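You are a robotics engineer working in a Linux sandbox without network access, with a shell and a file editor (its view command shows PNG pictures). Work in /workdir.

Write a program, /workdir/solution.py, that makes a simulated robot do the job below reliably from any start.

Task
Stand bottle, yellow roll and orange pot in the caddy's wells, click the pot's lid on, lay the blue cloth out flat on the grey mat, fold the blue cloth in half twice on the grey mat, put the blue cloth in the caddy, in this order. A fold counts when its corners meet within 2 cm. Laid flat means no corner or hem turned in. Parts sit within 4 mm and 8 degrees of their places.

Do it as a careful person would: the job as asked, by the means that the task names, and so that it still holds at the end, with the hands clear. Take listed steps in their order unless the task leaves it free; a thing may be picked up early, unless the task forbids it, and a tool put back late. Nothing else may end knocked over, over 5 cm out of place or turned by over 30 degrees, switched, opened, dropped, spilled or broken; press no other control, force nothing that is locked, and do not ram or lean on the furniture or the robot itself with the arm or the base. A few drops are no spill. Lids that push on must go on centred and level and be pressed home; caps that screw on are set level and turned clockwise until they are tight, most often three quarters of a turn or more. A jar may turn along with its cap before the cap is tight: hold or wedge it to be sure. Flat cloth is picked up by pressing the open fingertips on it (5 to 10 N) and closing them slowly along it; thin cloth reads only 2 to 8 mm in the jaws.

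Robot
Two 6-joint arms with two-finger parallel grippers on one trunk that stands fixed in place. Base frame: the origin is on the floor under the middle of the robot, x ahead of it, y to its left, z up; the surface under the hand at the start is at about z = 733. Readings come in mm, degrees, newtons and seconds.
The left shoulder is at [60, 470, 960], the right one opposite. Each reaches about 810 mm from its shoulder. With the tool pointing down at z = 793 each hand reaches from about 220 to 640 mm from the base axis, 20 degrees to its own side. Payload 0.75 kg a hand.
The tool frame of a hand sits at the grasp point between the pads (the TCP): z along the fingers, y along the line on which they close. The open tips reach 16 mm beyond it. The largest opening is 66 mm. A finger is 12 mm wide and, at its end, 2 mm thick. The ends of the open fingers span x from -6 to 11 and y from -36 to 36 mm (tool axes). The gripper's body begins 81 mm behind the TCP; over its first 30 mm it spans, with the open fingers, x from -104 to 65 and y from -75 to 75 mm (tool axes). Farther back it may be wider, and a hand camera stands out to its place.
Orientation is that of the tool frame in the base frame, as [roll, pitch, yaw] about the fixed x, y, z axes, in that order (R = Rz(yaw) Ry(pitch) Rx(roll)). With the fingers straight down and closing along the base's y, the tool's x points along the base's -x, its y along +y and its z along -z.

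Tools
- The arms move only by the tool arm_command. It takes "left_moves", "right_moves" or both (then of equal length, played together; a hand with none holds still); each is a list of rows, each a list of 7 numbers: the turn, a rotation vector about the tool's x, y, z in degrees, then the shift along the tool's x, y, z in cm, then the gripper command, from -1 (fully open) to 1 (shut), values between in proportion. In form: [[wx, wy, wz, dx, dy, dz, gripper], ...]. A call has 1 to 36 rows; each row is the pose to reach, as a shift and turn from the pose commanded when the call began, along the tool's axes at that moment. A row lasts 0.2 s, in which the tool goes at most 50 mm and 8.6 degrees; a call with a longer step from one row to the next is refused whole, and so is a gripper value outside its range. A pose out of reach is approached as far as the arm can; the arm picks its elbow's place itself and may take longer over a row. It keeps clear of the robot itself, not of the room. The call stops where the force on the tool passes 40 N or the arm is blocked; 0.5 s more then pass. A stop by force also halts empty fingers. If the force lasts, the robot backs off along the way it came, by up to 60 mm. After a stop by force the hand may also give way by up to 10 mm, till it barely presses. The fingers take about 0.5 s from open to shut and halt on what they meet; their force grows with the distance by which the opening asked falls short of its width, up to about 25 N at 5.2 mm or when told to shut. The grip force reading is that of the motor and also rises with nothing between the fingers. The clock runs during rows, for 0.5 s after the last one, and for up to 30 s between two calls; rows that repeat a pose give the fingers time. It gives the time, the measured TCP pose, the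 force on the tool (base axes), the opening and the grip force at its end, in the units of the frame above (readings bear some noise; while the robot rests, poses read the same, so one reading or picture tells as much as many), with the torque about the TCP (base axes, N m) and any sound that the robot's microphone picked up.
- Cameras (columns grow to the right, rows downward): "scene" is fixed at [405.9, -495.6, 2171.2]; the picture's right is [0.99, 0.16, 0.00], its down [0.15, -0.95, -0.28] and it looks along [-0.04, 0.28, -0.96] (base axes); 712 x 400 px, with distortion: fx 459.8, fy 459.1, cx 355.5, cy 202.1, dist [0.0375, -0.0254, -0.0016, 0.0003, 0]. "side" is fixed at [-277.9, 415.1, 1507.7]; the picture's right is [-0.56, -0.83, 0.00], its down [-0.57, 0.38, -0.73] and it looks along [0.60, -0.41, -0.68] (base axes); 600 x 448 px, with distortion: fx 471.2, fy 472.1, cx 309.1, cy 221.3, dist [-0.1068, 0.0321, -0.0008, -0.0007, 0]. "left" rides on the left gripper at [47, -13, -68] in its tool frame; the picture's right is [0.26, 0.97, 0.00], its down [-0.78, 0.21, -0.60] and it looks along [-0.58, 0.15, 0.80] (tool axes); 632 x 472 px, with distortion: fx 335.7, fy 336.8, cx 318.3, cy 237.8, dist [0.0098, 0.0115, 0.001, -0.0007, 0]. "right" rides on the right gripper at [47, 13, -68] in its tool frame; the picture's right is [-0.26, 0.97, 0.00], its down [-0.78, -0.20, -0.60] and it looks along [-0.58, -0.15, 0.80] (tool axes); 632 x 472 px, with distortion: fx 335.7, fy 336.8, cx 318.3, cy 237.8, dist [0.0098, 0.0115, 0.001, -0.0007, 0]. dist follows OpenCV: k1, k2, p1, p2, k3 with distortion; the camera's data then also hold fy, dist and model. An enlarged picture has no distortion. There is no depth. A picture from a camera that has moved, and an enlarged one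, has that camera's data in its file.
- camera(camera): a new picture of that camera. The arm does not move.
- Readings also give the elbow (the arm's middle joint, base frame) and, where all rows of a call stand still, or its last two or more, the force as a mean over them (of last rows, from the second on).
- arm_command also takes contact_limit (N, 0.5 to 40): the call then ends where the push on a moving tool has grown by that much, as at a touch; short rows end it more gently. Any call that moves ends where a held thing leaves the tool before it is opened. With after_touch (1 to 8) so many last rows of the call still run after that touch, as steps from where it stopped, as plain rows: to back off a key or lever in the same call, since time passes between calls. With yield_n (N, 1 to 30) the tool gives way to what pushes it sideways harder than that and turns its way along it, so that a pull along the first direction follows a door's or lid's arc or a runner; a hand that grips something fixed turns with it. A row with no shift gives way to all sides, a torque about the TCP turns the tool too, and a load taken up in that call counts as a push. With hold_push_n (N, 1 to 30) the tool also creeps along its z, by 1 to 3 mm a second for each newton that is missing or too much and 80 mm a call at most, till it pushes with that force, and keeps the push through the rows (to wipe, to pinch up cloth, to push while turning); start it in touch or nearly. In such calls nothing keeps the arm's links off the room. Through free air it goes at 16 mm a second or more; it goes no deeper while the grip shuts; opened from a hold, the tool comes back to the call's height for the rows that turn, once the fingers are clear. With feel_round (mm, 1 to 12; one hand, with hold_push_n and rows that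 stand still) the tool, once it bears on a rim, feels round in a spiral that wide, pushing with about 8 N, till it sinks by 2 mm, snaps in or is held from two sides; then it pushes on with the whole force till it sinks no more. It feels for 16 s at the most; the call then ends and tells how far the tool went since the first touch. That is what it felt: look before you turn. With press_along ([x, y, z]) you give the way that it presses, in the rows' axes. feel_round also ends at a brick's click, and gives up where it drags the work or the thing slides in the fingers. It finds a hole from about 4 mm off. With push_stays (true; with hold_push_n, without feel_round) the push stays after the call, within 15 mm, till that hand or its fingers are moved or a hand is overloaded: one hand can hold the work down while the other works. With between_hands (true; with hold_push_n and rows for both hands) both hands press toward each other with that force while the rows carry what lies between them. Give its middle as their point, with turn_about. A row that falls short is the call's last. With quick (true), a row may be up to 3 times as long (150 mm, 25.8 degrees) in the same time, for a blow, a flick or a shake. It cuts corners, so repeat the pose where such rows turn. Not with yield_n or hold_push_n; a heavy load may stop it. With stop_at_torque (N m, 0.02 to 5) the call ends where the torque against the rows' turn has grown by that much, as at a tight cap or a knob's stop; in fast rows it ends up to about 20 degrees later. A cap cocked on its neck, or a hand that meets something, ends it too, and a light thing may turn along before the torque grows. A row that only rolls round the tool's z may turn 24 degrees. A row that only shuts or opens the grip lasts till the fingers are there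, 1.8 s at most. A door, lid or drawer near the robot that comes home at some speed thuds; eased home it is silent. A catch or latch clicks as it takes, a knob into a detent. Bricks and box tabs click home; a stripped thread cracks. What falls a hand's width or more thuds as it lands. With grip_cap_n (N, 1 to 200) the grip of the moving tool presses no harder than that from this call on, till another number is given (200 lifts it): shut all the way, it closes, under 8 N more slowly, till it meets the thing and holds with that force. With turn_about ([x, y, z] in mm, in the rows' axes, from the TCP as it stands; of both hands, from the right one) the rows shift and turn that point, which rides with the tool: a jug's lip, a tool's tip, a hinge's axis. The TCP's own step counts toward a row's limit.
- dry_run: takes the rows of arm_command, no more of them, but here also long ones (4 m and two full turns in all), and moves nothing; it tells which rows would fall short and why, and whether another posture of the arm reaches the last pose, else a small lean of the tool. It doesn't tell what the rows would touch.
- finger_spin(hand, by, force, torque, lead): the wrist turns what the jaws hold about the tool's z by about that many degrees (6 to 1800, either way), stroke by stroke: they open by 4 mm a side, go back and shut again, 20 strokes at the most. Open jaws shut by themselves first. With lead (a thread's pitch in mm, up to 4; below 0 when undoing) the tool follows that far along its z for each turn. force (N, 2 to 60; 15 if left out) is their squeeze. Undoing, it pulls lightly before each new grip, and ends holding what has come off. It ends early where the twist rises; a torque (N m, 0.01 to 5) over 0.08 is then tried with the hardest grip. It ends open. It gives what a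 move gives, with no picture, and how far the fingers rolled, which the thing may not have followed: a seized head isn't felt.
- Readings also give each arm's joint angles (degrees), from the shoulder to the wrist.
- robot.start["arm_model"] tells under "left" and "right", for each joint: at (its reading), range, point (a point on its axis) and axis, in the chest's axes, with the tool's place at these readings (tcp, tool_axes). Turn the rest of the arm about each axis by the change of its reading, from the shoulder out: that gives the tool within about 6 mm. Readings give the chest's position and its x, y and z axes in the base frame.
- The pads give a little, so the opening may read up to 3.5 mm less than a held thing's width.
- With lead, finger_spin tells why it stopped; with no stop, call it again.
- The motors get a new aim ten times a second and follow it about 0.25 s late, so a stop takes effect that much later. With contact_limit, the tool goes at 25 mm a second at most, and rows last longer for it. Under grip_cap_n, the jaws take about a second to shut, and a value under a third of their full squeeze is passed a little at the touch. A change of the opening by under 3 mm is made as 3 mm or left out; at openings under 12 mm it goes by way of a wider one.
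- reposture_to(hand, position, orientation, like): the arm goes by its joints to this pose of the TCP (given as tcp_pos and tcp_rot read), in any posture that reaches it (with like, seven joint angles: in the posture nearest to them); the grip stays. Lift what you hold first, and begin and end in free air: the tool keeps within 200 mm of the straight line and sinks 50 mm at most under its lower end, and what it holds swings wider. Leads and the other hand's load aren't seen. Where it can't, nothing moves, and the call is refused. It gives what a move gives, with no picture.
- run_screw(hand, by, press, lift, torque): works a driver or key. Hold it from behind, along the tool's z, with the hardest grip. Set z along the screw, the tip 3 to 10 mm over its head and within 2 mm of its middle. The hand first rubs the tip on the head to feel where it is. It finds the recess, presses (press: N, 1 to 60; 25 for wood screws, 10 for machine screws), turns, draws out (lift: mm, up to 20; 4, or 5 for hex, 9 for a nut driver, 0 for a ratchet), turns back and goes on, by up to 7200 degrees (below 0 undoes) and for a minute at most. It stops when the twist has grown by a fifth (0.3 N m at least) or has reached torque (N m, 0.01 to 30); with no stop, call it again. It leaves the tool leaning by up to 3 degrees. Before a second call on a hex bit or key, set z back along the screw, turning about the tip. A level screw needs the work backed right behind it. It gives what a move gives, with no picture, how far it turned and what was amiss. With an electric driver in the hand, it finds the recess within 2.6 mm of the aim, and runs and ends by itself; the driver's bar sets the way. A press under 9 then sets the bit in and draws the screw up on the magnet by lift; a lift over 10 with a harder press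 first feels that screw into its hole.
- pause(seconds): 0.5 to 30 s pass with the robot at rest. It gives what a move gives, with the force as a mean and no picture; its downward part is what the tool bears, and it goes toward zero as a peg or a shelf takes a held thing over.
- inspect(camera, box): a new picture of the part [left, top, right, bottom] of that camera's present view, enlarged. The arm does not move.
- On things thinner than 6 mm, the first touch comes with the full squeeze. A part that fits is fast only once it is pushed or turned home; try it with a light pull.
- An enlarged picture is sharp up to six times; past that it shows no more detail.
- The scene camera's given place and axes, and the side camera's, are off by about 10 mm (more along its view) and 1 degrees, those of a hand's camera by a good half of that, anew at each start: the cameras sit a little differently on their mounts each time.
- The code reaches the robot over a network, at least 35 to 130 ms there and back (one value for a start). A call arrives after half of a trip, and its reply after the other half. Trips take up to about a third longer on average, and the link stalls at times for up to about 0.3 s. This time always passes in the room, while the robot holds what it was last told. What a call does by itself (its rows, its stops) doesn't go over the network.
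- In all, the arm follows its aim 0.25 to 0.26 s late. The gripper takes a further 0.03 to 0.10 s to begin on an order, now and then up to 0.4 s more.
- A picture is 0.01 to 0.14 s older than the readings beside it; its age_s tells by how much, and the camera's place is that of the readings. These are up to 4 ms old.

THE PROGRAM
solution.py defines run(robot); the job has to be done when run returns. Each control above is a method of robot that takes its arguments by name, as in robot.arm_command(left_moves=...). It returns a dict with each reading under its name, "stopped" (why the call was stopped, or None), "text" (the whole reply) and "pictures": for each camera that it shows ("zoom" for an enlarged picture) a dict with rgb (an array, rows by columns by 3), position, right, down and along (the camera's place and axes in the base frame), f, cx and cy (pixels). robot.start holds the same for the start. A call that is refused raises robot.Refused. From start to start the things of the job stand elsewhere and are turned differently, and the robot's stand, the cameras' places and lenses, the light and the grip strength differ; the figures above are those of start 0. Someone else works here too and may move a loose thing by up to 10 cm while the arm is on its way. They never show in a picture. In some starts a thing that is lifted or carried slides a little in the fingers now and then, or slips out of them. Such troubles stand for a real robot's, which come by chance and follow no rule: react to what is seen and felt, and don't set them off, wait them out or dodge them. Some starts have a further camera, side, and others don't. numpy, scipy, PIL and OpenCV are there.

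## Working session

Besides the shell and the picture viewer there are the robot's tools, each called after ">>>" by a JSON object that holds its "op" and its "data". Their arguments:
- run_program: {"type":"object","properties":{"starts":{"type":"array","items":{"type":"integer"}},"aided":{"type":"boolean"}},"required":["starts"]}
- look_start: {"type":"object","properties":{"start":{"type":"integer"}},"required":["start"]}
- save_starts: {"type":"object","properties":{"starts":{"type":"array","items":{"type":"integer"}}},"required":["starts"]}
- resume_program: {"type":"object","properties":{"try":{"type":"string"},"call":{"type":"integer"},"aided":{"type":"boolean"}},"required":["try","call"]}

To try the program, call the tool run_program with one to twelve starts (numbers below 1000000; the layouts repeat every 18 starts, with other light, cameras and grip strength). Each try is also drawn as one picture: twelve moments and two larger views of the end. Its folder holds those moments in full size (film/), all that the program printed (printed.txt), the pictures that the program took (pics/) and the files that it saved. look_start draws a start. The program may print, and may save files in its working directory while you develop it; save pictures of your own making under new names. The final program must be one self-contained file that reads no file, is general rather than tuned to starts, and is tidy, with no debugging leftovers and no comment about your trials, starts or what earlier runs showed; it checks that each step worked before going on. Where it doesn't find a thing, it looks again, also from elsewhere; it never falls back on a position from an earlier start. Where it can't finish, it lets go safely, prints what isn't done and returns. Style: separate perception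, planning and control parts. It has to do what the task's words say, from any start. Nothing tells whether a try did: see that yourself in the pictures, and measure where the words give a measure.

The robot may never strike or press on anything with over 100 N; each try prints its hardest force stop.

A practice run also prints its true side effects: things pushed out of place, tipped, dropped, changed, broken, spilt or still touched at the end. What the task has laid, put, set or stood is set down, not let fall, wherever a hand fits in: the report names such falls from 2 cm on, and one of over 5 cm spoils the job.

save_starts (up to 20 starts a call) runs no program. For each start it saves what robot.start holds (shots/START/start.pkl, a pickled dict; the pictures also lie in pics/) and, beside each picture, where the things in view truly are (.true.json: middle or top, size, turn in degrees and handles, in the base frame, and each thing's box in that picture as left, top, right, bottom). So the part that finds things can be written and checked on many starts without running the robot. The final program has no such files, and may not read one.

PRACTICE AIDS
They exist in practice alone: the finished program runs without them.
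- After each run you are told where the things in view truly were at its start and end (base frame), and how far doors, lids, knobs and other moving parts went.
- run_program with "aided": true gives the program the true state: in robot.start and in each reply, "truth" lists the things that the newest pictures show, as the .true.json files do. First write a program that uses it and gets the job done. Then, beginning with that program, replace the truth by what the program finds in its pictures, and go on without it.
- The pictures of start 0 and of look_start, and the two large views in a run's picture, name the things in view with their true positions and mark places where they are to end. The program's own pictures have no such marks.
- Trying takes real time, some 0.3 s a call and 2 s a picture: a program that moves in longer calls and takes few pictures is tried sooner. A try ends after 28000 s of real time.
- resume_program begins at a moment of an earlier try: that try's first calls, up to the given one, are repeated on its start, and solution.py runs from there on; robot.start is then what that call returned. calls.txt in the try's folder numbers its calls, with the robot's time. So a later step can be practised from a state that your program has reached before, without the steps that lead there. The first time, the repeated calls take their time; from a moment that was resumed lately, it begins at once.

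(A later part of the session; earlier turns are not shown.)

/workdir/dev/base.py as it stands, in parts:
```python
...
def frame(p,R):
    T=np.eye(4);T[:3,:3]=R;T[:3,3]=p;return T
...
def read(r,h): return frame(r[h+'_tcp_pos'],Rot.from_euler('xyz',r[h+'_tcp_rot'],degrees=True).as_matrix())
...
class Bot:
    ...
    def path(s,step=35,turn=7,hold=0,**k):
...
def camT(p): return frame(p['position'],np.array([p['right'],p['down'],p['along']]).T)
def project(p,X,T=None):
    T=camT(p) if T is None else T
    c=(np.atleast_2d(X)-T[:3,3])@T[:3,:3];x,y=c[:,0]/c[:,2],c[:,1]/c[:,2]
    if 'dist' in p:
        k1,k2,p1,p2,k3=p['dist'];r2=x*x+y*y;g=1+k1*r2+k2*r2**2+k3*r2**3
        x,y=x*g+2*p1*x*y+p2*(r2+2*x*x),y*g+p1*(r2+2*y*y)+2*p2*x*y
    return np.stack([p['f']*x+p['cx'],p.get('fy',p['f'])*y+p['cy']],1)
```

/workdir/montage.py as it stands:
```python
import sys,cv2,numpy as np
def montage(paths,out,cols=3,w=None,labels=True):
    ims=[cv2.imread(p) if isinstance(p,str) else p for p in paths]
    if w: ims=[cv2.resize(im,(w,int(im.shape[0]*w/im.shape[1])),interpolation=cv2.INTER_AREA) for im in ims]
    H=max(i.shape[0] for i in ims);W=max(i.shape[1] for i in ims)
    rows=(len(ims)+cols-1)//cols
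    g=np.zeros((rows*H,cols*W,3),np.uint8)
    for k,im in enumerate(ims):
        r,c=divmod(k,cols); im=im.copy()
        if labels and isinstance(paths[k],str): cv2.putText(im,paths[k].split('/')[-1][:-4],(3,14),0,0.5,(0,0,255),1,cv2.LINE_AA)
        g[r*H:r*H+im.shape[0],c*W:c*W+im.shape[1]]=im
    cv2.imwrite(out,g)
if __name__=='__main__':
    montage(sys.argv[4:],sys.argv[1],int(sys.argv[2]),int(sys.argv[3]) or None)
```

View /workdir/pics/m.png

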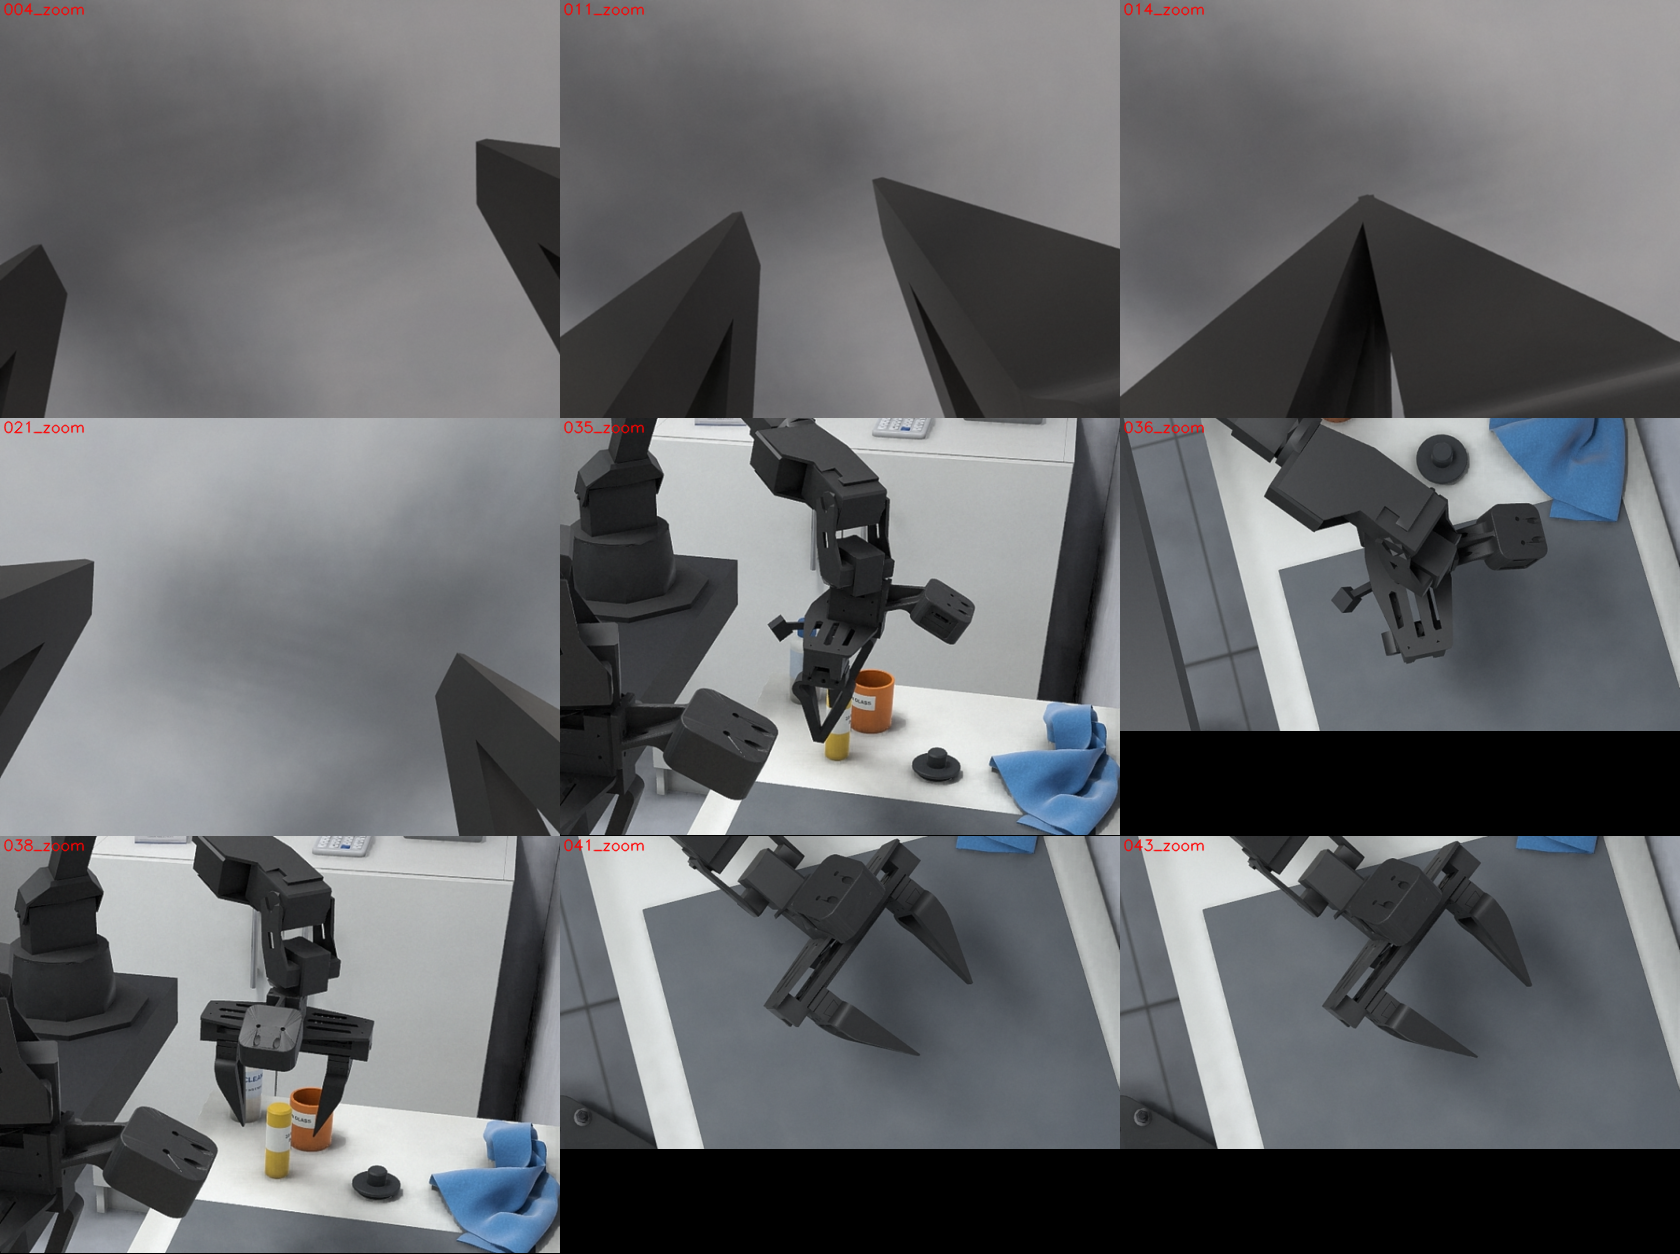

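```bash
cd /workdir; cat > dev/fingers.py <<'EOF'
import sys; sys.path.insert(0,'/workdir/dev')
from base import *
start,data=pickle.load(open('runs/004_start1/data.pkl','rb'))
cam={'right':[-0.8,-4.1,0,0.5,-0.4,0.2],'left':[0.2,4.0,0,0.1,-0.1,-0.1]}
for h,r,p,z in data:
    w=r[h+'_gripper_width']
    if w<10: print(h,w);continue
    g=cv2.GaussianBlur(p['rgb'].mean(2),(0,0),.7)
    m=(g<(72 if h=='right' else 100)).astype(np.uint8)
    cs=sorted(cv2.findContours(m,cv2.RETR_EXTERNAL,cv2.CHAIN_APPROX_NONE)[0],key=cv2.contourArea)[-2:]
    print(h,w,[cv2.approxPolyDP(c,1.2,True)[:,0].tolist() for c in cs])
print(np.round(np.linalg.inv(read(data[0][1],'right'))@camT(data[0][2]),3))
print(np.round(np.linalg.inv(read(data[4][1],'left'))@camT(data[4][2]),3))
EOF
python3 dev/fingers.py; python3 montage.py pics/m.png 3 0 $(ls runs/004_start1/pics/*right.png | sed -n '2p;4p') $(ls runs/004_start1/pics/*left.png | sed -n '2p')
```

```text
right 66.0 [[[454, 147], [454, 183], [528, 316], [547, 347], [545, 360], [553, 371], [561, 374], [565, 378], [618, 471], [631, 471], [631, 166], [519, 154], [462, 146]], [[343, 143], [341, 145], [341, 141], [339, 143], [335, 143], [335, 145], [327, 145], [322, 142], [323, 144], [320, 145], [317, 152], [317, 146], [315, 143], [314, 147], [309, 148], [305, 141], [301, 140], [302, 138], [294, 142], [292, 140], [294, 135], [290, 132], [291, 131], [284, 127], [284, 123], [283, 125], [281, 124], [275, 126], [270, 120], [266, 118], [263, 119], [263, 114], [261, 112], [257, 112], [255, 115], [251, 112], [249, 116], [237, 115], [236, 118], [234, 115], [225, 117], [224, 112], [220, 113], [214, 110], [209, 112], [205, 109], [197, 111], [192, 106], [194, 103], [191, 100], [190, 102], [188, 100], [190, 97], [188, 99], [185, 98], [188, 102], [184, 103], [182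, 99], [179, 99], [178, 103], [175, 101], [176, 103], [180, 102], [185, 105], [184, 108], [182, 105], [180, 106], [180, 111], [176, 113], [175, 117], [179, 131], [176, 132], [174, 126], [174, 128], [170, 130], [173, 131], [171, 136], [169, 135], [170, 133], [163, 136], [162, 133], [159, 133], [158, 137], [162, 139], [159, 142], [158, 141], [164, 141], [166, 148], [170, 148], [171, 146], [177, 151], [178, 150], [181, 152], [180, 149], [174, 146], [175, 144], [179, 143], [185, 149], [185, 155], [189, 153], [192, 154], [188, 157], [188, 159], [192, 158], [193, 160], [187, 165], [188, 166], [191, 164], [195, 168], [193, 175], [194, 180], [188, 185], [190, 187], [189, 189], [183, 185], [183, 193], [180, 196], [182, 196], [184, 200], [182, 202], [182, 208], [186, 216], [167, 230], [73, 285], [70, 289], [0, 328], [0, 452], [55, 426], [121, 352], [132, 337], [137, 334], [151, 318], [152, 320], [143, 336], [142, 341], [93, 429], [81, 455], [76, 471], [180, 471], [224, 251], [228, 247], [230, 251], [239, 251], [243, 255], [251, 255], [260, 260], [263, 259], [262, 256], [265, 252], [269, 253], [274, 250], [272, 247], [276, 245], [277, 240], [275, 238], [276, 233], [273, 231], [271, 226], [271, 216], [269, 215], [272, 212], [270, 210], [276, 206], [287, 193], [289, 197], [293, 190], [295, 192], [298, 191], [298, 187], [310, 186], [305, 184], [309, 181], [314, 183], [319, 182], [317, 180], [318, 177], [324, 176], [327, 170], [330, 171], [334, 169], [338, 172], [339, 169], [344, 169], [344, 164], [348, 157], [346, 151], [342, 150], [344, 148]]]
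right 43.0 [[[408, 158], [407, 164], [411, 194], [482, 353], [487, 360], [497, 383], [497, 389], [494, 392], [477, 390], [470, 386], [449, 385], [448, 387], [475, 389], [504, 401], [520, 433], [517, 439], [528, 453], [536, 471], [631, 471], [631, 199], [495, 174], [413, 157]], [[297, 147], [291, 148], [284, 144], [285, 141], [281, 144], [279, 141], [282, 137], [279, 137], [279, 135], [272, 137], [269, 134], [267, 137], [263, 138], [258, 134], [259, 132], [263, 132], [258, 131], [256, 133], [257, 136], [253, 137], [251, 131], [250, 136], [247, 136], [247, 138], [244, 139], [240, 135], [241, 139], [239, 140], [236, 137], [234, 129], [232, 128], [233, 125], [230, 128], [229, 133], [227, 128], [224, 128], [223, 124], [220, 128], [219, 126], [214, 127], [220, 129], [219, 131], [214, 131], [214, 137], [217, 142], [219, 138], [217, 136], [220, 132], [225, 135], [221, 137], [221, 140], [224, 138], [225, 142], [220, 143], [220, 147], [215, 149], [217, 154], [222, 154], [219, 158], [226, 161], [226, 166], [223, 170], [225, 174], [221, 180], [219, 178], [215, 180], [217, 181], [216, 183], [206, 185], [204, 183], [203, 184], [206, 186], [203, 188], [205, 189], [201, 190], [200, 194], [197, 195], [195, 205], [198, 215], [195, 215], [200, 220], [198, 225], [189, 233], [155, 256], [73, 308], [68, 313], [34, 334], [18, 346], [1, 355], [49, 355], [52, 357], [52, 360], [24, 370], [0, 371], [0, 471], [30, 471], [36, 466], [129, 415], [173, 350], [177, 347], [179, 350], [141, 428], [127, 471], [232, 471], [243, 385], [243, 373], [246, 365], [254, 294], [263, 238], [264, 224], [258, 207], [265, 200], [265, 197], [268, 197], [268, 195], [275, 188], [274, 187], [273, 189], [269, 190], [268, 187], [270, 187], [275, 180], [280, 178], [282, 172], [285, 173], [285, 177], [288, 177], [291, 172], [294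, 174], [300, 173], [301, 171], [299, 170], [296, 172], [294, 170], [305, 162], [301, 162], [300, 158], [297, 161], [295, 156], [297, 154], [299, 156], [299, 154], [293, 154], [295, 149], [299, 150]]]
right 19.9 [[[363, 168], [362, 170], [369, 202], [427, 367], [430, 382], [434, 385], [435, 391], [444, 411], [447, 424], [464, 471], [577, 471], [577, 466], [573, 458], [571, 447], [555, 402], [575, 396], [582, 396], [587, 393], [590, 394], [599, 390], [611, 390], [622, 387], [626, 388], [631, 385], [631, 246], [601, 240], [556, 224], [440, 190], [369, 167]], [[295, 132], [289, 132], [286, 128], [279, 127], [281, 126], [276, 126], [274, 128], [272, 125], [269, 128], [266, 125], [269, 132], [268, 134], [264, 132], [260, 135], [258, 132], [258, 134], [255, 135], [254, 131], [254, 135], [249, 136], [249, 141], [247, 143], [244, 138], [243, 139], [241, 137], [242, 140], [237, 141], [236, 139], [239, 136], [234, 136], [235, 139], [232, 139], [230, 143], [230, 138], [225, 141], [224, 137], [227, 136], [224, 134], [222, 136], [223, 138], [220, 139], [219, 145], [221, 146], [223, 144], [224, 146], [223, 150], [220, 151], [228, 151], [231, 154], [225, 156], [230, 159], [227, 161], [230, 169], [234, 168], [235, 170], [231, 176], [229, 175], [230, 172], [228, 174], [224, 173], [227, 177], [222, 180], [223, 182], [221, 184], [217, 182], [217, 185], [209, 188], [207, 186], [202, 193], [202, 196], [196, 201], [197, 204], [195, 206], [195, 211], [198, 214], [195, 217], [199, 221], [198, 223], [201, 225], [201, 229], [203, 228], [211, 235], [212, 238], [196, 252], [112, 312], [90, 331], [76, 340], [64, 345], [89, 345], [90, 347], [87, 351], [81, 351], [79, 353], [66, 356], [0, 362], [0, 471], [121, 471], [124, 465], [131, 458], [193, 414], [195, 415], [195, 418], [185, 447], [180, 471], [286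, 471], [301, 216], [291, 185], [285, 185], [284, 183], [287, 178], [292, 179], [297, 176], [306, 180], [303, 175], [305, 170], [305, 174], [310, 178], [313, 178], [316, 173], [314, 171], [316, 167], [308, 167], [309, 165], [315, 164], [311, 163], [309, 161], [310, 159], [307, 160], [303, 158], [302, 155], [296, 156], [297, 152], [304, 151], [301, 150], [303, 147], [298, 147], [294, 150], [292, 145], [289, 149], [287, 148], [293, 137], [290, 133]]]
right 0.0
left 66.0 [[[197, 140], [190, 138], [61, 149], [0, 152], [0, 285], [11, 285], [15, 282], [17, 283], [8, 292], [0, 297], [0, 471], [39, 471], [33, 458], [35, 454], [38, 458], [42, 471], [44, 471], [44, 467], [48, 462], [53, 461], [57, 464], [63, 458], [55, 426], [56, 416], [93, 351], [98, 346], [196, 172]], [[513, 33], [513, 36], [511, 38], [510, 37], [510, 43], [506, 43], [505, 49], [500, 44], [502, 46], [500, 50], [491, 50], [489, 57], [487, 59], [485, 57], [478, 66], [474, 67], [468, 78], [461, 77], [465, 79], [463, 82], [453, 85], [451, 83], [454, 81], [453, 76], [450, 82], [446, 79], [447, 78], [424, 78], [422, 83], [416, 87], [417, 89], [413, 90], [413, 94], [409, 94], [407, 92], [404, 96], [392, 101], [393, 103], [391, 105], [388, 105], [386, 108], [378, 112], [376, 116], [377, 119], [373, 121], [373, 123], [371, 123], [366, 129], [361, 126], [358, 128], [355, 126], [353, 128], [341, 128], [337, 130], [326, 126], [321, 128], [317, 125], [311, 125], [308, 128], [298, 128], [295, 132], [289, 135], [286, 133], [284, 136], [273, 136], [262, 142], [255, 141], [250, 146], [244, 146], [243, 152], [238, 154], [235, 160], [237, 166], [228, 177], [230, 182], [227, 191], [229, 193], [228, 199], [233, 208], [236, 208], [241, 213], [249, 213], [252, 216], [252, 220], [258, 221], [256, 223], [259, 225], [262, 223], [263, 224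], [264, 222], [272, 225], [268, 223], [270, 220], [277, 222], [277, 226], [282, 230], [284, 229], [286, 231], [285, 234], [290, 237], [294, 243], [302, 246], [298, 250], [300, 249], [305, 257], [309, 256], [318, 261], [315, 276], [306, 280], [301, 286], [300, 290], [296, 292], [297, 296], [293, 300], [295, 302], [293, 303], [292, 309], [287, 312], [288, 316], [281, 325], [287, 338], [289, 339], [290, 344], [294, 345], [295, 348], [300, 345], [301, 348], [317, 349], [322, 345], [326, 346], [328, 341], [336, 336], [338, 337], [340, 334], [348, 336], [354, 331], [371, 327], [383, 317], [384, 318], [385, 315], [391, 314], [397, 310], [396, 307], [401, 301], [405, 304], [401, 300], [405, 294], [409, 295], [413, 290], [415, 291], [448, 471], [547, 471], [530, 417], [521, 396], [502, 361], [503, 357], [514, 346], [517, 347], [542, 376], [631, 408], [631, 319], [575, 286], [576, 284], [595, 277], [631, 270], [631, 246], [616, 253], [574, 278], [565, 281], [545, 270], [534, 261], [500, 242], [492, 234], [494, 231], [496, 232], [500, 230], [503, 223], [507, 224], [517, 217], [515, 215], [518, 209], [517, 206], [523, 200], [526, 200], [527, 198], [530, 199], [531, 197]]]
left 43.0 [[[631, 126], [618, 141], [611, 155], [610, 161], [612, 173], [629, 186], [631, 186]], [[513, 38], [513, 43], [509, 47], [506, 47], [506, 50], [499, 52], [499, 55], [493, 58], [491, 62], [487, 62], [485, 60], [487, 59], [485, 58], [483, 68], [481, 66], [481, 62], [479, 67], [476, 67], [474, 73], [468, 76], [469, 81], [468, 82], [466, 80], [461, 83], [461, 87], [451, 85], [450, 82], [444, 81], [443, 83], [440, 83], [435, 80], [432, 81], [432, 78], [424, 81], [412, 96], [406, 96], [396, 104], [391, 104], [385, 111], [383, 110], [377, 121], [366, 129], [363, 125], [359, 127], [349, 125], [336, 125], [333, 127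], [330, 125], [320, 128], [314, 127], [314, 130], [310, 129], [304, 131], [296, 137], [287, 136], [285, 138], [274, 140], [266, 147], [263, 147], [261, 150], [260, 149], [258, 153], [247, 158], [244, 162], [243, 161], [243, 163], [239, 161], [239, 150], [229, 149], [0, 183], [0, 471], [102, 470], [137, 393], [142, 386], [210, 236], [228, 201], [231, 206], [237, 208], [236, 209], [239, 213], [249, 213], [253, 219], [257, 222], [260, 221], [262, 225], [266, 220], [267, 222], [272, 220], [273, 224], [271, 226], [275, 224], [276, 228], [278, 229], [282, 227], [286, 231], [287, 235], [289, 235], [290, 232], [291, 238], [297, 240], [297, 244], [299, 245], [298, 248], [304, 250], [305, 255], [308, 252], [319, 260], [321, 266], [315, 273], [318, 274], [317, 277], [312, 279], [307, 288], [300, 295], [299, 304], [296, 305], [296, 308], [291, 314], [294, 315], [289, 317], [291, 320], [287, 321], [289, 323], [287, 325], [285, 324], [285, 331], [288, 333], [287, 336], [291, 338], [291, 345], [294, 347], [296, 345], [301, 346], [302, 348], [311, 347], [315, 349], [318, 345], [326, 345], [325, 343], [327, 341], [331, 341], [333, 338], [341, 335], [349, 336], [354, 332], [364, 331], [373, 324], [381, 323], [388, 384], [391, 393], [391, 409], [399, 471], [499, 471], [481, 403], [476, 389], [469, 377], [467, 368], [443, 319], [444, 317], [478, 365], [487, 367], [556, 396], [564, 404], [568, 412], [569, 422], [564, 431], [503, 471], [631, 471], [631, 323], [596, 319], [572, 306], [556, 294], [570, 286], [594, 277], [631, 270], [631, 246], [567, 281], [553, 291], [549, 291], [539, 283], [485, 249], [482, 245], [488, 238], [491, 239], [495, 237], [489, 237], [490, 234], [494, 233], [492, 230], [495, 225], [502, 222], [507, 217], [508, 219], [509, 216], [514, 219], [514, 205], [524, 200], [522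, 198], [523, 196], [527, 197], [529, 192], [530, 194]]]
left 19.9 [[[631, 247], [625, 251], [622, 251], [611, 259], [608, 259], [591, 271], [571, 280], [549, 295], [545, 295], [547, 301], [562, 291], [590, 279], [607, 274], [631, 270]], [[516, 51], [514, 62], [511, 62], [509, 66], [508, 62], [505, 67], [502, 67], [501, 71], [493, 73], [480, 84], [481, 85], [475, 89], [476, 93], [472, 95], [468, 102], [461, 105], [459, 110], [454, 108], [453, 106], [455, 105], [453, 103], [449, 108], [443, 108], [441, 112], [438, 110], [435, 111], [433, 108], [434, 101], [431, 101], [429, 105], [421, 101], [423, 104], [421, 109], [418, 105], [411, 113], [407, 113], [407, 118], [401, 118], [401, 122], [398, 119], [395, 127], [391, 125], [391, 122], [389, 121], [387, 123], [386, 121], [382, 125], [386, 126], [384, 129], [380, 128], [370, 131], [362, 131], [361, 129], [353, 129], [351, 131], [349, 129], [348, 130], [350, 130], [350, 132], [344, 132], [342, 134], [320, 136], [319, 139], [310, 140], [306, 144], [299, 146], [288, 153], [280, 153], [269, 160], [111, 198], [86, 206], [72, 207], [29, 195], [0, 189], [0, 300], [7, 298], [10, 302], [16, 299], [22, 302], [24, 299], [26, 301], [31, 298], [32, 301], [34, 298], [40, 298], [83, 306], [92, 306], [111, 311], [120, 311], [143, 317], [139, 337], [131, 358], [124, 357], [121, 359], [109, 359], [107, 357], [71, 357], [69, 355], [48, 355], [44, 353], [0, 347], [0, 471], [172, 471], [265, 216], [270, 210], [272, 214], [279, 214], [281, 217], [286, 216], [290, 223], [295, 223], [301, 230], [303, 228], [305, 231], [304, 233], [309, 232], [317, 235], [319, 239], [327, 242], [326, 244], [330, 246], [333, 252], [333, 248], [336, 250], [336, 256], [333, 257], [335, 262], [333, 271], [328, 278], [330, 281], [324, 286], [320, 285], [318, 291], [310, 296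], [313, 300], [309, 300], [310, 303], [305, 309], [306, 311], [303, 313], [303, 316], [306, 317], [303, 321], [303, 328], [305, 330], [301, 333], [301, 335], [304, 339], [313, 341], [324, 339], [332, 333], [338, 333], [340, 335], [343, 401], [345, 404], [344, 422], [347, 471], [631, 471], [631, 330], [617, 321], [598, 314], [529, 304], [524, 299], [525, 298], [539, 297], [518, 296], [460, 253], [466, 245], [473, 242], [474, 236], [479, 236], [481, 234], [480, 229], [483, 228], [483, 225], [487, 220], [493, 218], [492, 216], [494, 211], [496, 210], [496, 213], [500, 211], [497, 210], [500, 203], [498, 201], [500, 194], [502, 196], [501, 198], [503, 198], [502, 196], [505, 189], [509, 189], [511, 185], [510, 181], [514, 180], [515, 178], [523, 178], [525, 175], [521, 171], [524, 169], [522, 167], [526, 161], [528, 162], [528, 157], [526, 157], [527, 144]]]
left 0.0
[[ -0.255  -0.776  -0.577  47.029]
 [  0.967  -0.204  -0.152  12.223]
 [ -0.     -0.597   0.802 -67.737]
 [  0.      0.      0.      1.   ]]
[[ 2.5700e-01 -7.7600e-01 -5.7700e-01  4.7096e+01]
 [ 9.6600e-01  2.0700e-01  1.5300e-01 -1.2267e+01]
 [ 1.0000e-03 -5.9600e-01  8.0300e-01 -6.8428e+01]
 [ 0.0000e+00  0.0000e+00  0.0000e+00  1.0000e+00]]
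```

View /workdir/pics/m.png

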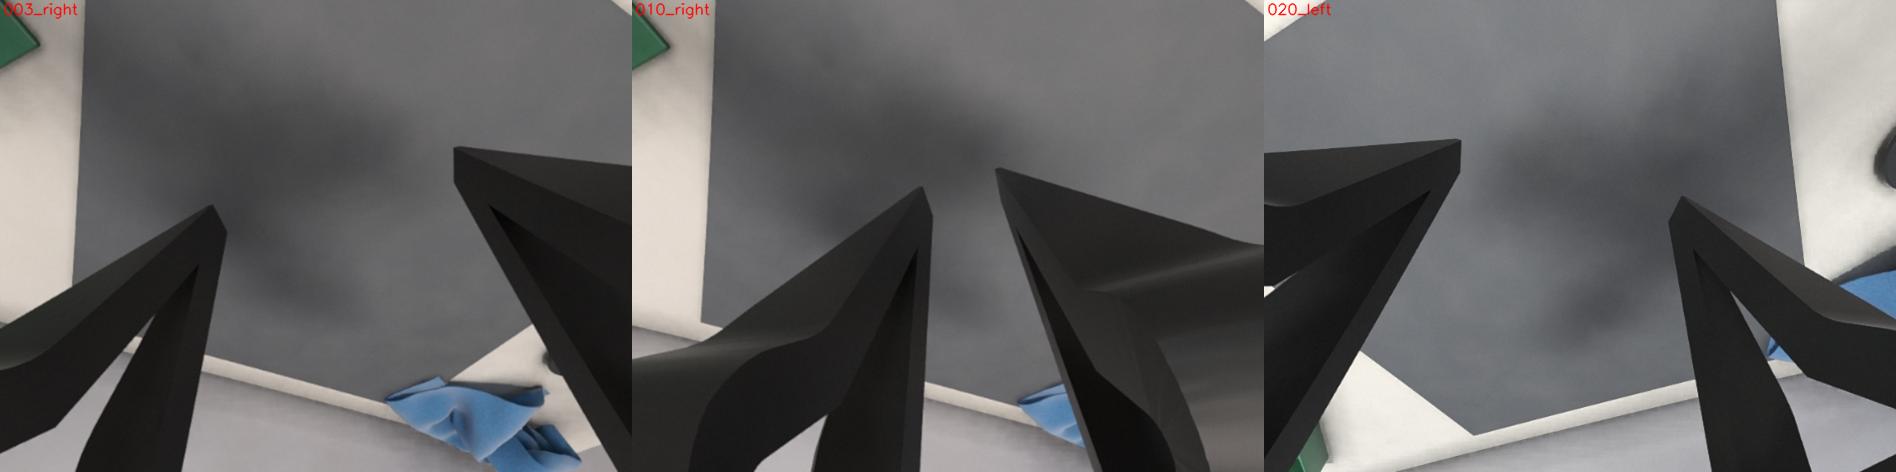

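```bash
cd /workdir; cat > dev/fingers.py <<'EOF'
import sys; sys.path.insert(0,'/workdir/dev')
from base import *
from scipy.optimize import least_squares
from scipy.ndimage import map_coordinates
start,data=pickle.load(open('runs/004_start1/data.pkl','rb'))
cam={'right':[-0.8,-4.1,0,0.5,-0.4,0.2],'left':[0.2,4.0,0,0.1,-0.1,-0.1]}
def C(h,r,p,z,dxy=(0,0)):
    c=cam[h];return frame([c[0]+dxy[0],c[1]+dxy[1],z],Rot.from_rotvec(np.radians(c[3:])).as_matrix())@np.linalg.inv(read(r,h))@camT(p)
obs=[(0,1,(454,147),(454,183)),(0,-1,(213,205),(227,233)),(1,1,(407,158),(411,194)),(2,1,(362,168),(369,202)),(2,-1,(290,186),(301,216)),(4,-1,(197,140),(196,172)),(4,1,(418,196),(405,222))]
def f(x):
    o=[]
    for i,s,a,b in obs:
        h,r,p,_=data[i];w=r[h+'_gripper_width']/2
        o+=list((project(p,[[x[0],s*(w+x[1]),16],[x[2],s*(w+x[1]),x[3]]],C(h,r,p,x[4+(h=='left')],x[6:8] if h=='left' else x[8:10]))-[a,b]).ravel())
    return np.r_[o,x[6:]]
r=least_squares(f,np.array([6,0,-6,16,0,0,0,0,0,0.]));print(np.round(r.x,2),np.round(r.fun.std(),2));x0=r.x
def lines(x,s,w):
    A=np.array([x[0],s*(w+x[1]),16]);B=np.array([x[2],s*(w+x[1]),x[3]]);A2=A+[0,s*x[10],0]
    return [(A,B),(B,B+[x[11],s*x[12],-30]),(A2,A2+[x[13],s*x[14],-20])]
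x=np.r_[x0,2,-12,0,8,6]
for R in(25,14,8,4,3):
    M=[]
    for i in(0,1,4,5):
        h,r,p,_=data[i];w=r[h+'_gripper_width']/2;g=np.log(p['rgb'].mean(2)+5);T=C(h,r,p,x[4+(h=='left')],x[6:8] if h=='left' else x[8:10])
        for s in(1,-1):
            L=lines(x,s,w);mid=project(p,(L[1][1]+L[2][1]+L[0][0])/3,T)[0]
            for k,(a,b) in enumerate(L):
                for u in np.linspace(.2,.85,8):
                    q=project(p,[a+(b-a)*u,a+(b-a)*(u+.01)],T);t=q[1]-q[0];n=np.array([-t[1],t[0]])/np.linalg.norm(t);n*=np.sign(n@(q[0]-mid))
                    ss=np.arange(-R,R,.25);pr=map_coordinates(np.exp(g),[(q[0,1]+ss*n[1]),(q[0,0]+ss*n[0])],order=1);d=pr[4:]-pr[:-4];j=d.argmax()
                    M.append((i,s,k,u,q[0]+n*ss[j+2],n))
    def f2(x):
        o=[]
        for i,s,k,u,q,n in M:
            h,r,p,_=data[i];a,b=lines(x,s,r[h+'_gripper_width']/2)[k]
            o.append((project(p,a+(b-a)*u,C(h,r,p,x[4+(h=='left')],x[6:8] if h=='left' else x[8:10]))[0]-q)@n)
        return np.r_[o,x[6:10],f(x[:10])*.3]
    r=least_squares(f2,x,loss='cauchy',f_scale=R/6);x=r.x;print(np.round(x,2),np.round(np.median(abs(r.fun)),2))
EOF
python3 dev/fingers.py
```

```text
[ 6.46 -0.09 -3.72 15.9   2.43 -5.48  0.17 -1.08 -0.17  0.52] 0.72
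[ 6.010e+00 -1.000e-02 -3.880e+00  1.603e+01  2.070e+00 -6.150e+00
  2.200e-01 -1.030e+00 -2.200e-01  6.200e-01  2.390e+00 -1.029e+01
  2.870e+00  3.900e+00  1.287e+01] 0.31
[  6.19  -0.02  -3.97  16.04   2.03  -6.04   0.27  -1.02  -0.27   0.64
   1.45 -10.21   2.77   4.15   6.99] 0.31
[  6.18  -0.03  -3.95  16.04   2.    -6.01   0.25  -1.02  -0.25   0.65
   1.68 -10.15   2.73   3.82   8.88] 0.25
[  6.15  -0.05  -3.97  16.06   2.02  -5.95   0.23  -1.02  -0.23   0.65
   1.7  -10.15   2.77   3.61   9.79] 0.26
[  6.24  -0.06  -3.93  16.14   2.1   -5.84   0.24  -1.02  -0.24   0.63
   1.55 -10.27   2.79   3.58   9.9 ] 0.26
```

```bash
cd /workdir; cat > dev/stiff.py <<'EOF'
import sys; sys.path.insert(0,'/workdir/dev')
from base import *
np.set_printoptions(precision=2,suppress=True,linewidth=150)
J=[0,1,3,4,5,6]
def chain(m,q):
    R=np.eye(3);t=np.zeros(3);ax=[];pt=[]
    for j in J:
        a=R@np.array(m['axis'][j]);p=R@np.array(m['point'][j])+t;a/=np.linalg.norm(a);ax.append(a);pt.append(p+[0,0,960])
        Q=Rot.from_rotvec(a*np.radians(q[j]-m['at'][j])).as_matrix();R=Q@R;t=Q@(t-p)+p
    return frame(R@m['tcp']+t+[0,0,960],R@np.array(m['tool_axes']).T),np.array(ax),np.array(pt)
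for run in sys.argv[1:]:
  start,data,z=pickle.load(open(run+'/data.pkl','rb'))
  for hh in('right','left'):
    m=start['arm_model'][hh];cmd=read(start,hh);last=cmd;DQ=[];TAU=[];S=[];q0=np.array(start[hh+'_joint angles'])[J]
    for h,T,r,p in data:
        if h!=hh: continue
        cmd=cmd@np.linalg.inv(last)@T;last=read(r,h);Tk,ax,pt=chain(m,r[h+'_joint angles'])
        Jm=np.vstack([np.cross(ax,last[:3,3]-pt).T/1000,ax.T])
        e=np.r_[(cmd[:3,3]-last[:3,3])/1000,Rot.from_matrix(cmd[:3,:3]@last[:3,:3].T).as_rotvec()]
        DQ.append(np.degrees(np.linalg.solve(Jm,e)));TAU.append(Jm.T@np.r_[r[h+'_wrist_force'],r[h+'_wrist_torque']])
        q=np.array(r[h+'_joint angles'])[J];S.append(np.sign(q-q0));q0=q
    DQ=np.array(DQ);TAU=np.array(TAU);S=np.array(S)
    print(run[-6:],hh,'mean',DQ.mean(0),'lag',(DQ*S).mean(0),'sd',DQ.std(0),'res',(DQ-DQ.mean(0)-S*(DQ*S).mean(0)).std(0))
    print('    K Nm/deg',np.array([np.polyfit(DQ[:,j],TAU[:,j],1)[0] for j in range(6)]),'corr',np.array([np.corrcoef(DQ[:,j],TAU[:,j])[0,1] for j in range(6)]))
EOF
python3 dev/stiff.py runs/003_start1 runs/003_start5 runs/003_start7
```

```text
start1 right mean [ 0.06 -0.02 -0.32 -0.13  0.23  0.08] lag [0.1  0.45 0.46 0.   0.06 0.26] sd [0.18 0.6  0.55 0.27 0.23 0.33] res [0.15 0.38 0.3  0.27 0.22 0.21]
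    K Nm/deg [ 0.06  0.24 -1.51 -0.07  0.25 -0.08] corr [ 0.04  0.41 -0.81 -0.2   0.08 -0.73]
start1 left mean [-0.08 -0.66  0.14  0.63 -0.29 -0.26] lag [0.21 0.56 0.27 0.14 0.03 0.3 ] sd [0.25 0.59 0.46 0.27 0.3  0.35] res [0.16 0.31 0.36 0.23 0.3  0.18]
    K Nm/deg [-0.09  0.28 -1.27 -0.03 -0.54 -0.09] corr [-0.11  0.42 -0.54 -0.09 -0.24 -0.71]
start5 right mean [ 0.11 -0.17 -0.09 -0.29 -0.01  0.27] lag [0.13 0.46 0.27 0.1  0.01 0.26] sd [0.18 0.58 0.38 0.31 0.19 0.31] res [0.13 0.38 0.26 0.28 0.19 0.2 ]
    K Nm/deg [ 0.29  0.22 -2.08 -0.09 -0.28 -0.07] corr [ 0.23  0.37 -0.75 -0.26 -0.07 -0.66]
start5 left mean [-0.07 -0.35 -0.05  0.13  0.1  -0.07] lag [0.18 0.57 0.4  0.16 0.1  0.35] sd [0.23 0.63 0.62 0.34 0.37 0.42] res [0.16 0.33 0.47 0.3  0.34 0.22]
    K Nm/deg [-0.37  0.19 -1.01 -0.03  0.22 -0.07] corr [-0.35  0.36 -0.62 -0.14  0.13 -0.67]
start7 right mean [-0.01 -0.09 -0.17 -0.08  0.04  0.1 ] lag [0.1  0.44 0.33 0.07 0.03 0.26] sd [0.22 0.6  0.56 0.31 0.28 0.32] res [0.19 0.42 0.44 0.3  0.28 0.19]
    K Nm/deg [-0.1   0.04 -1.04 -0.15  0.18 -0.09] corr [-0.08  0.07 -0.62 -0.51  0.07 -0.69]
start7 left mean [-0.12 -0.41  0.02  0.62 -0.26 -0.28] lag [0.2  0.52 0.32 0.09 0.03 0.26] sd [0.28 0.59 0.58 0.31 0.32 0.39] res [0.22 0.29 0.48 0.29 0.32 0.29]
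    K Nm/deg [-0.27  0.24 -0.97 -0.08 -0.28 -0.05] corr [-0.26  0.38 -0.58 -0.21 -0.14 -0.58]
```

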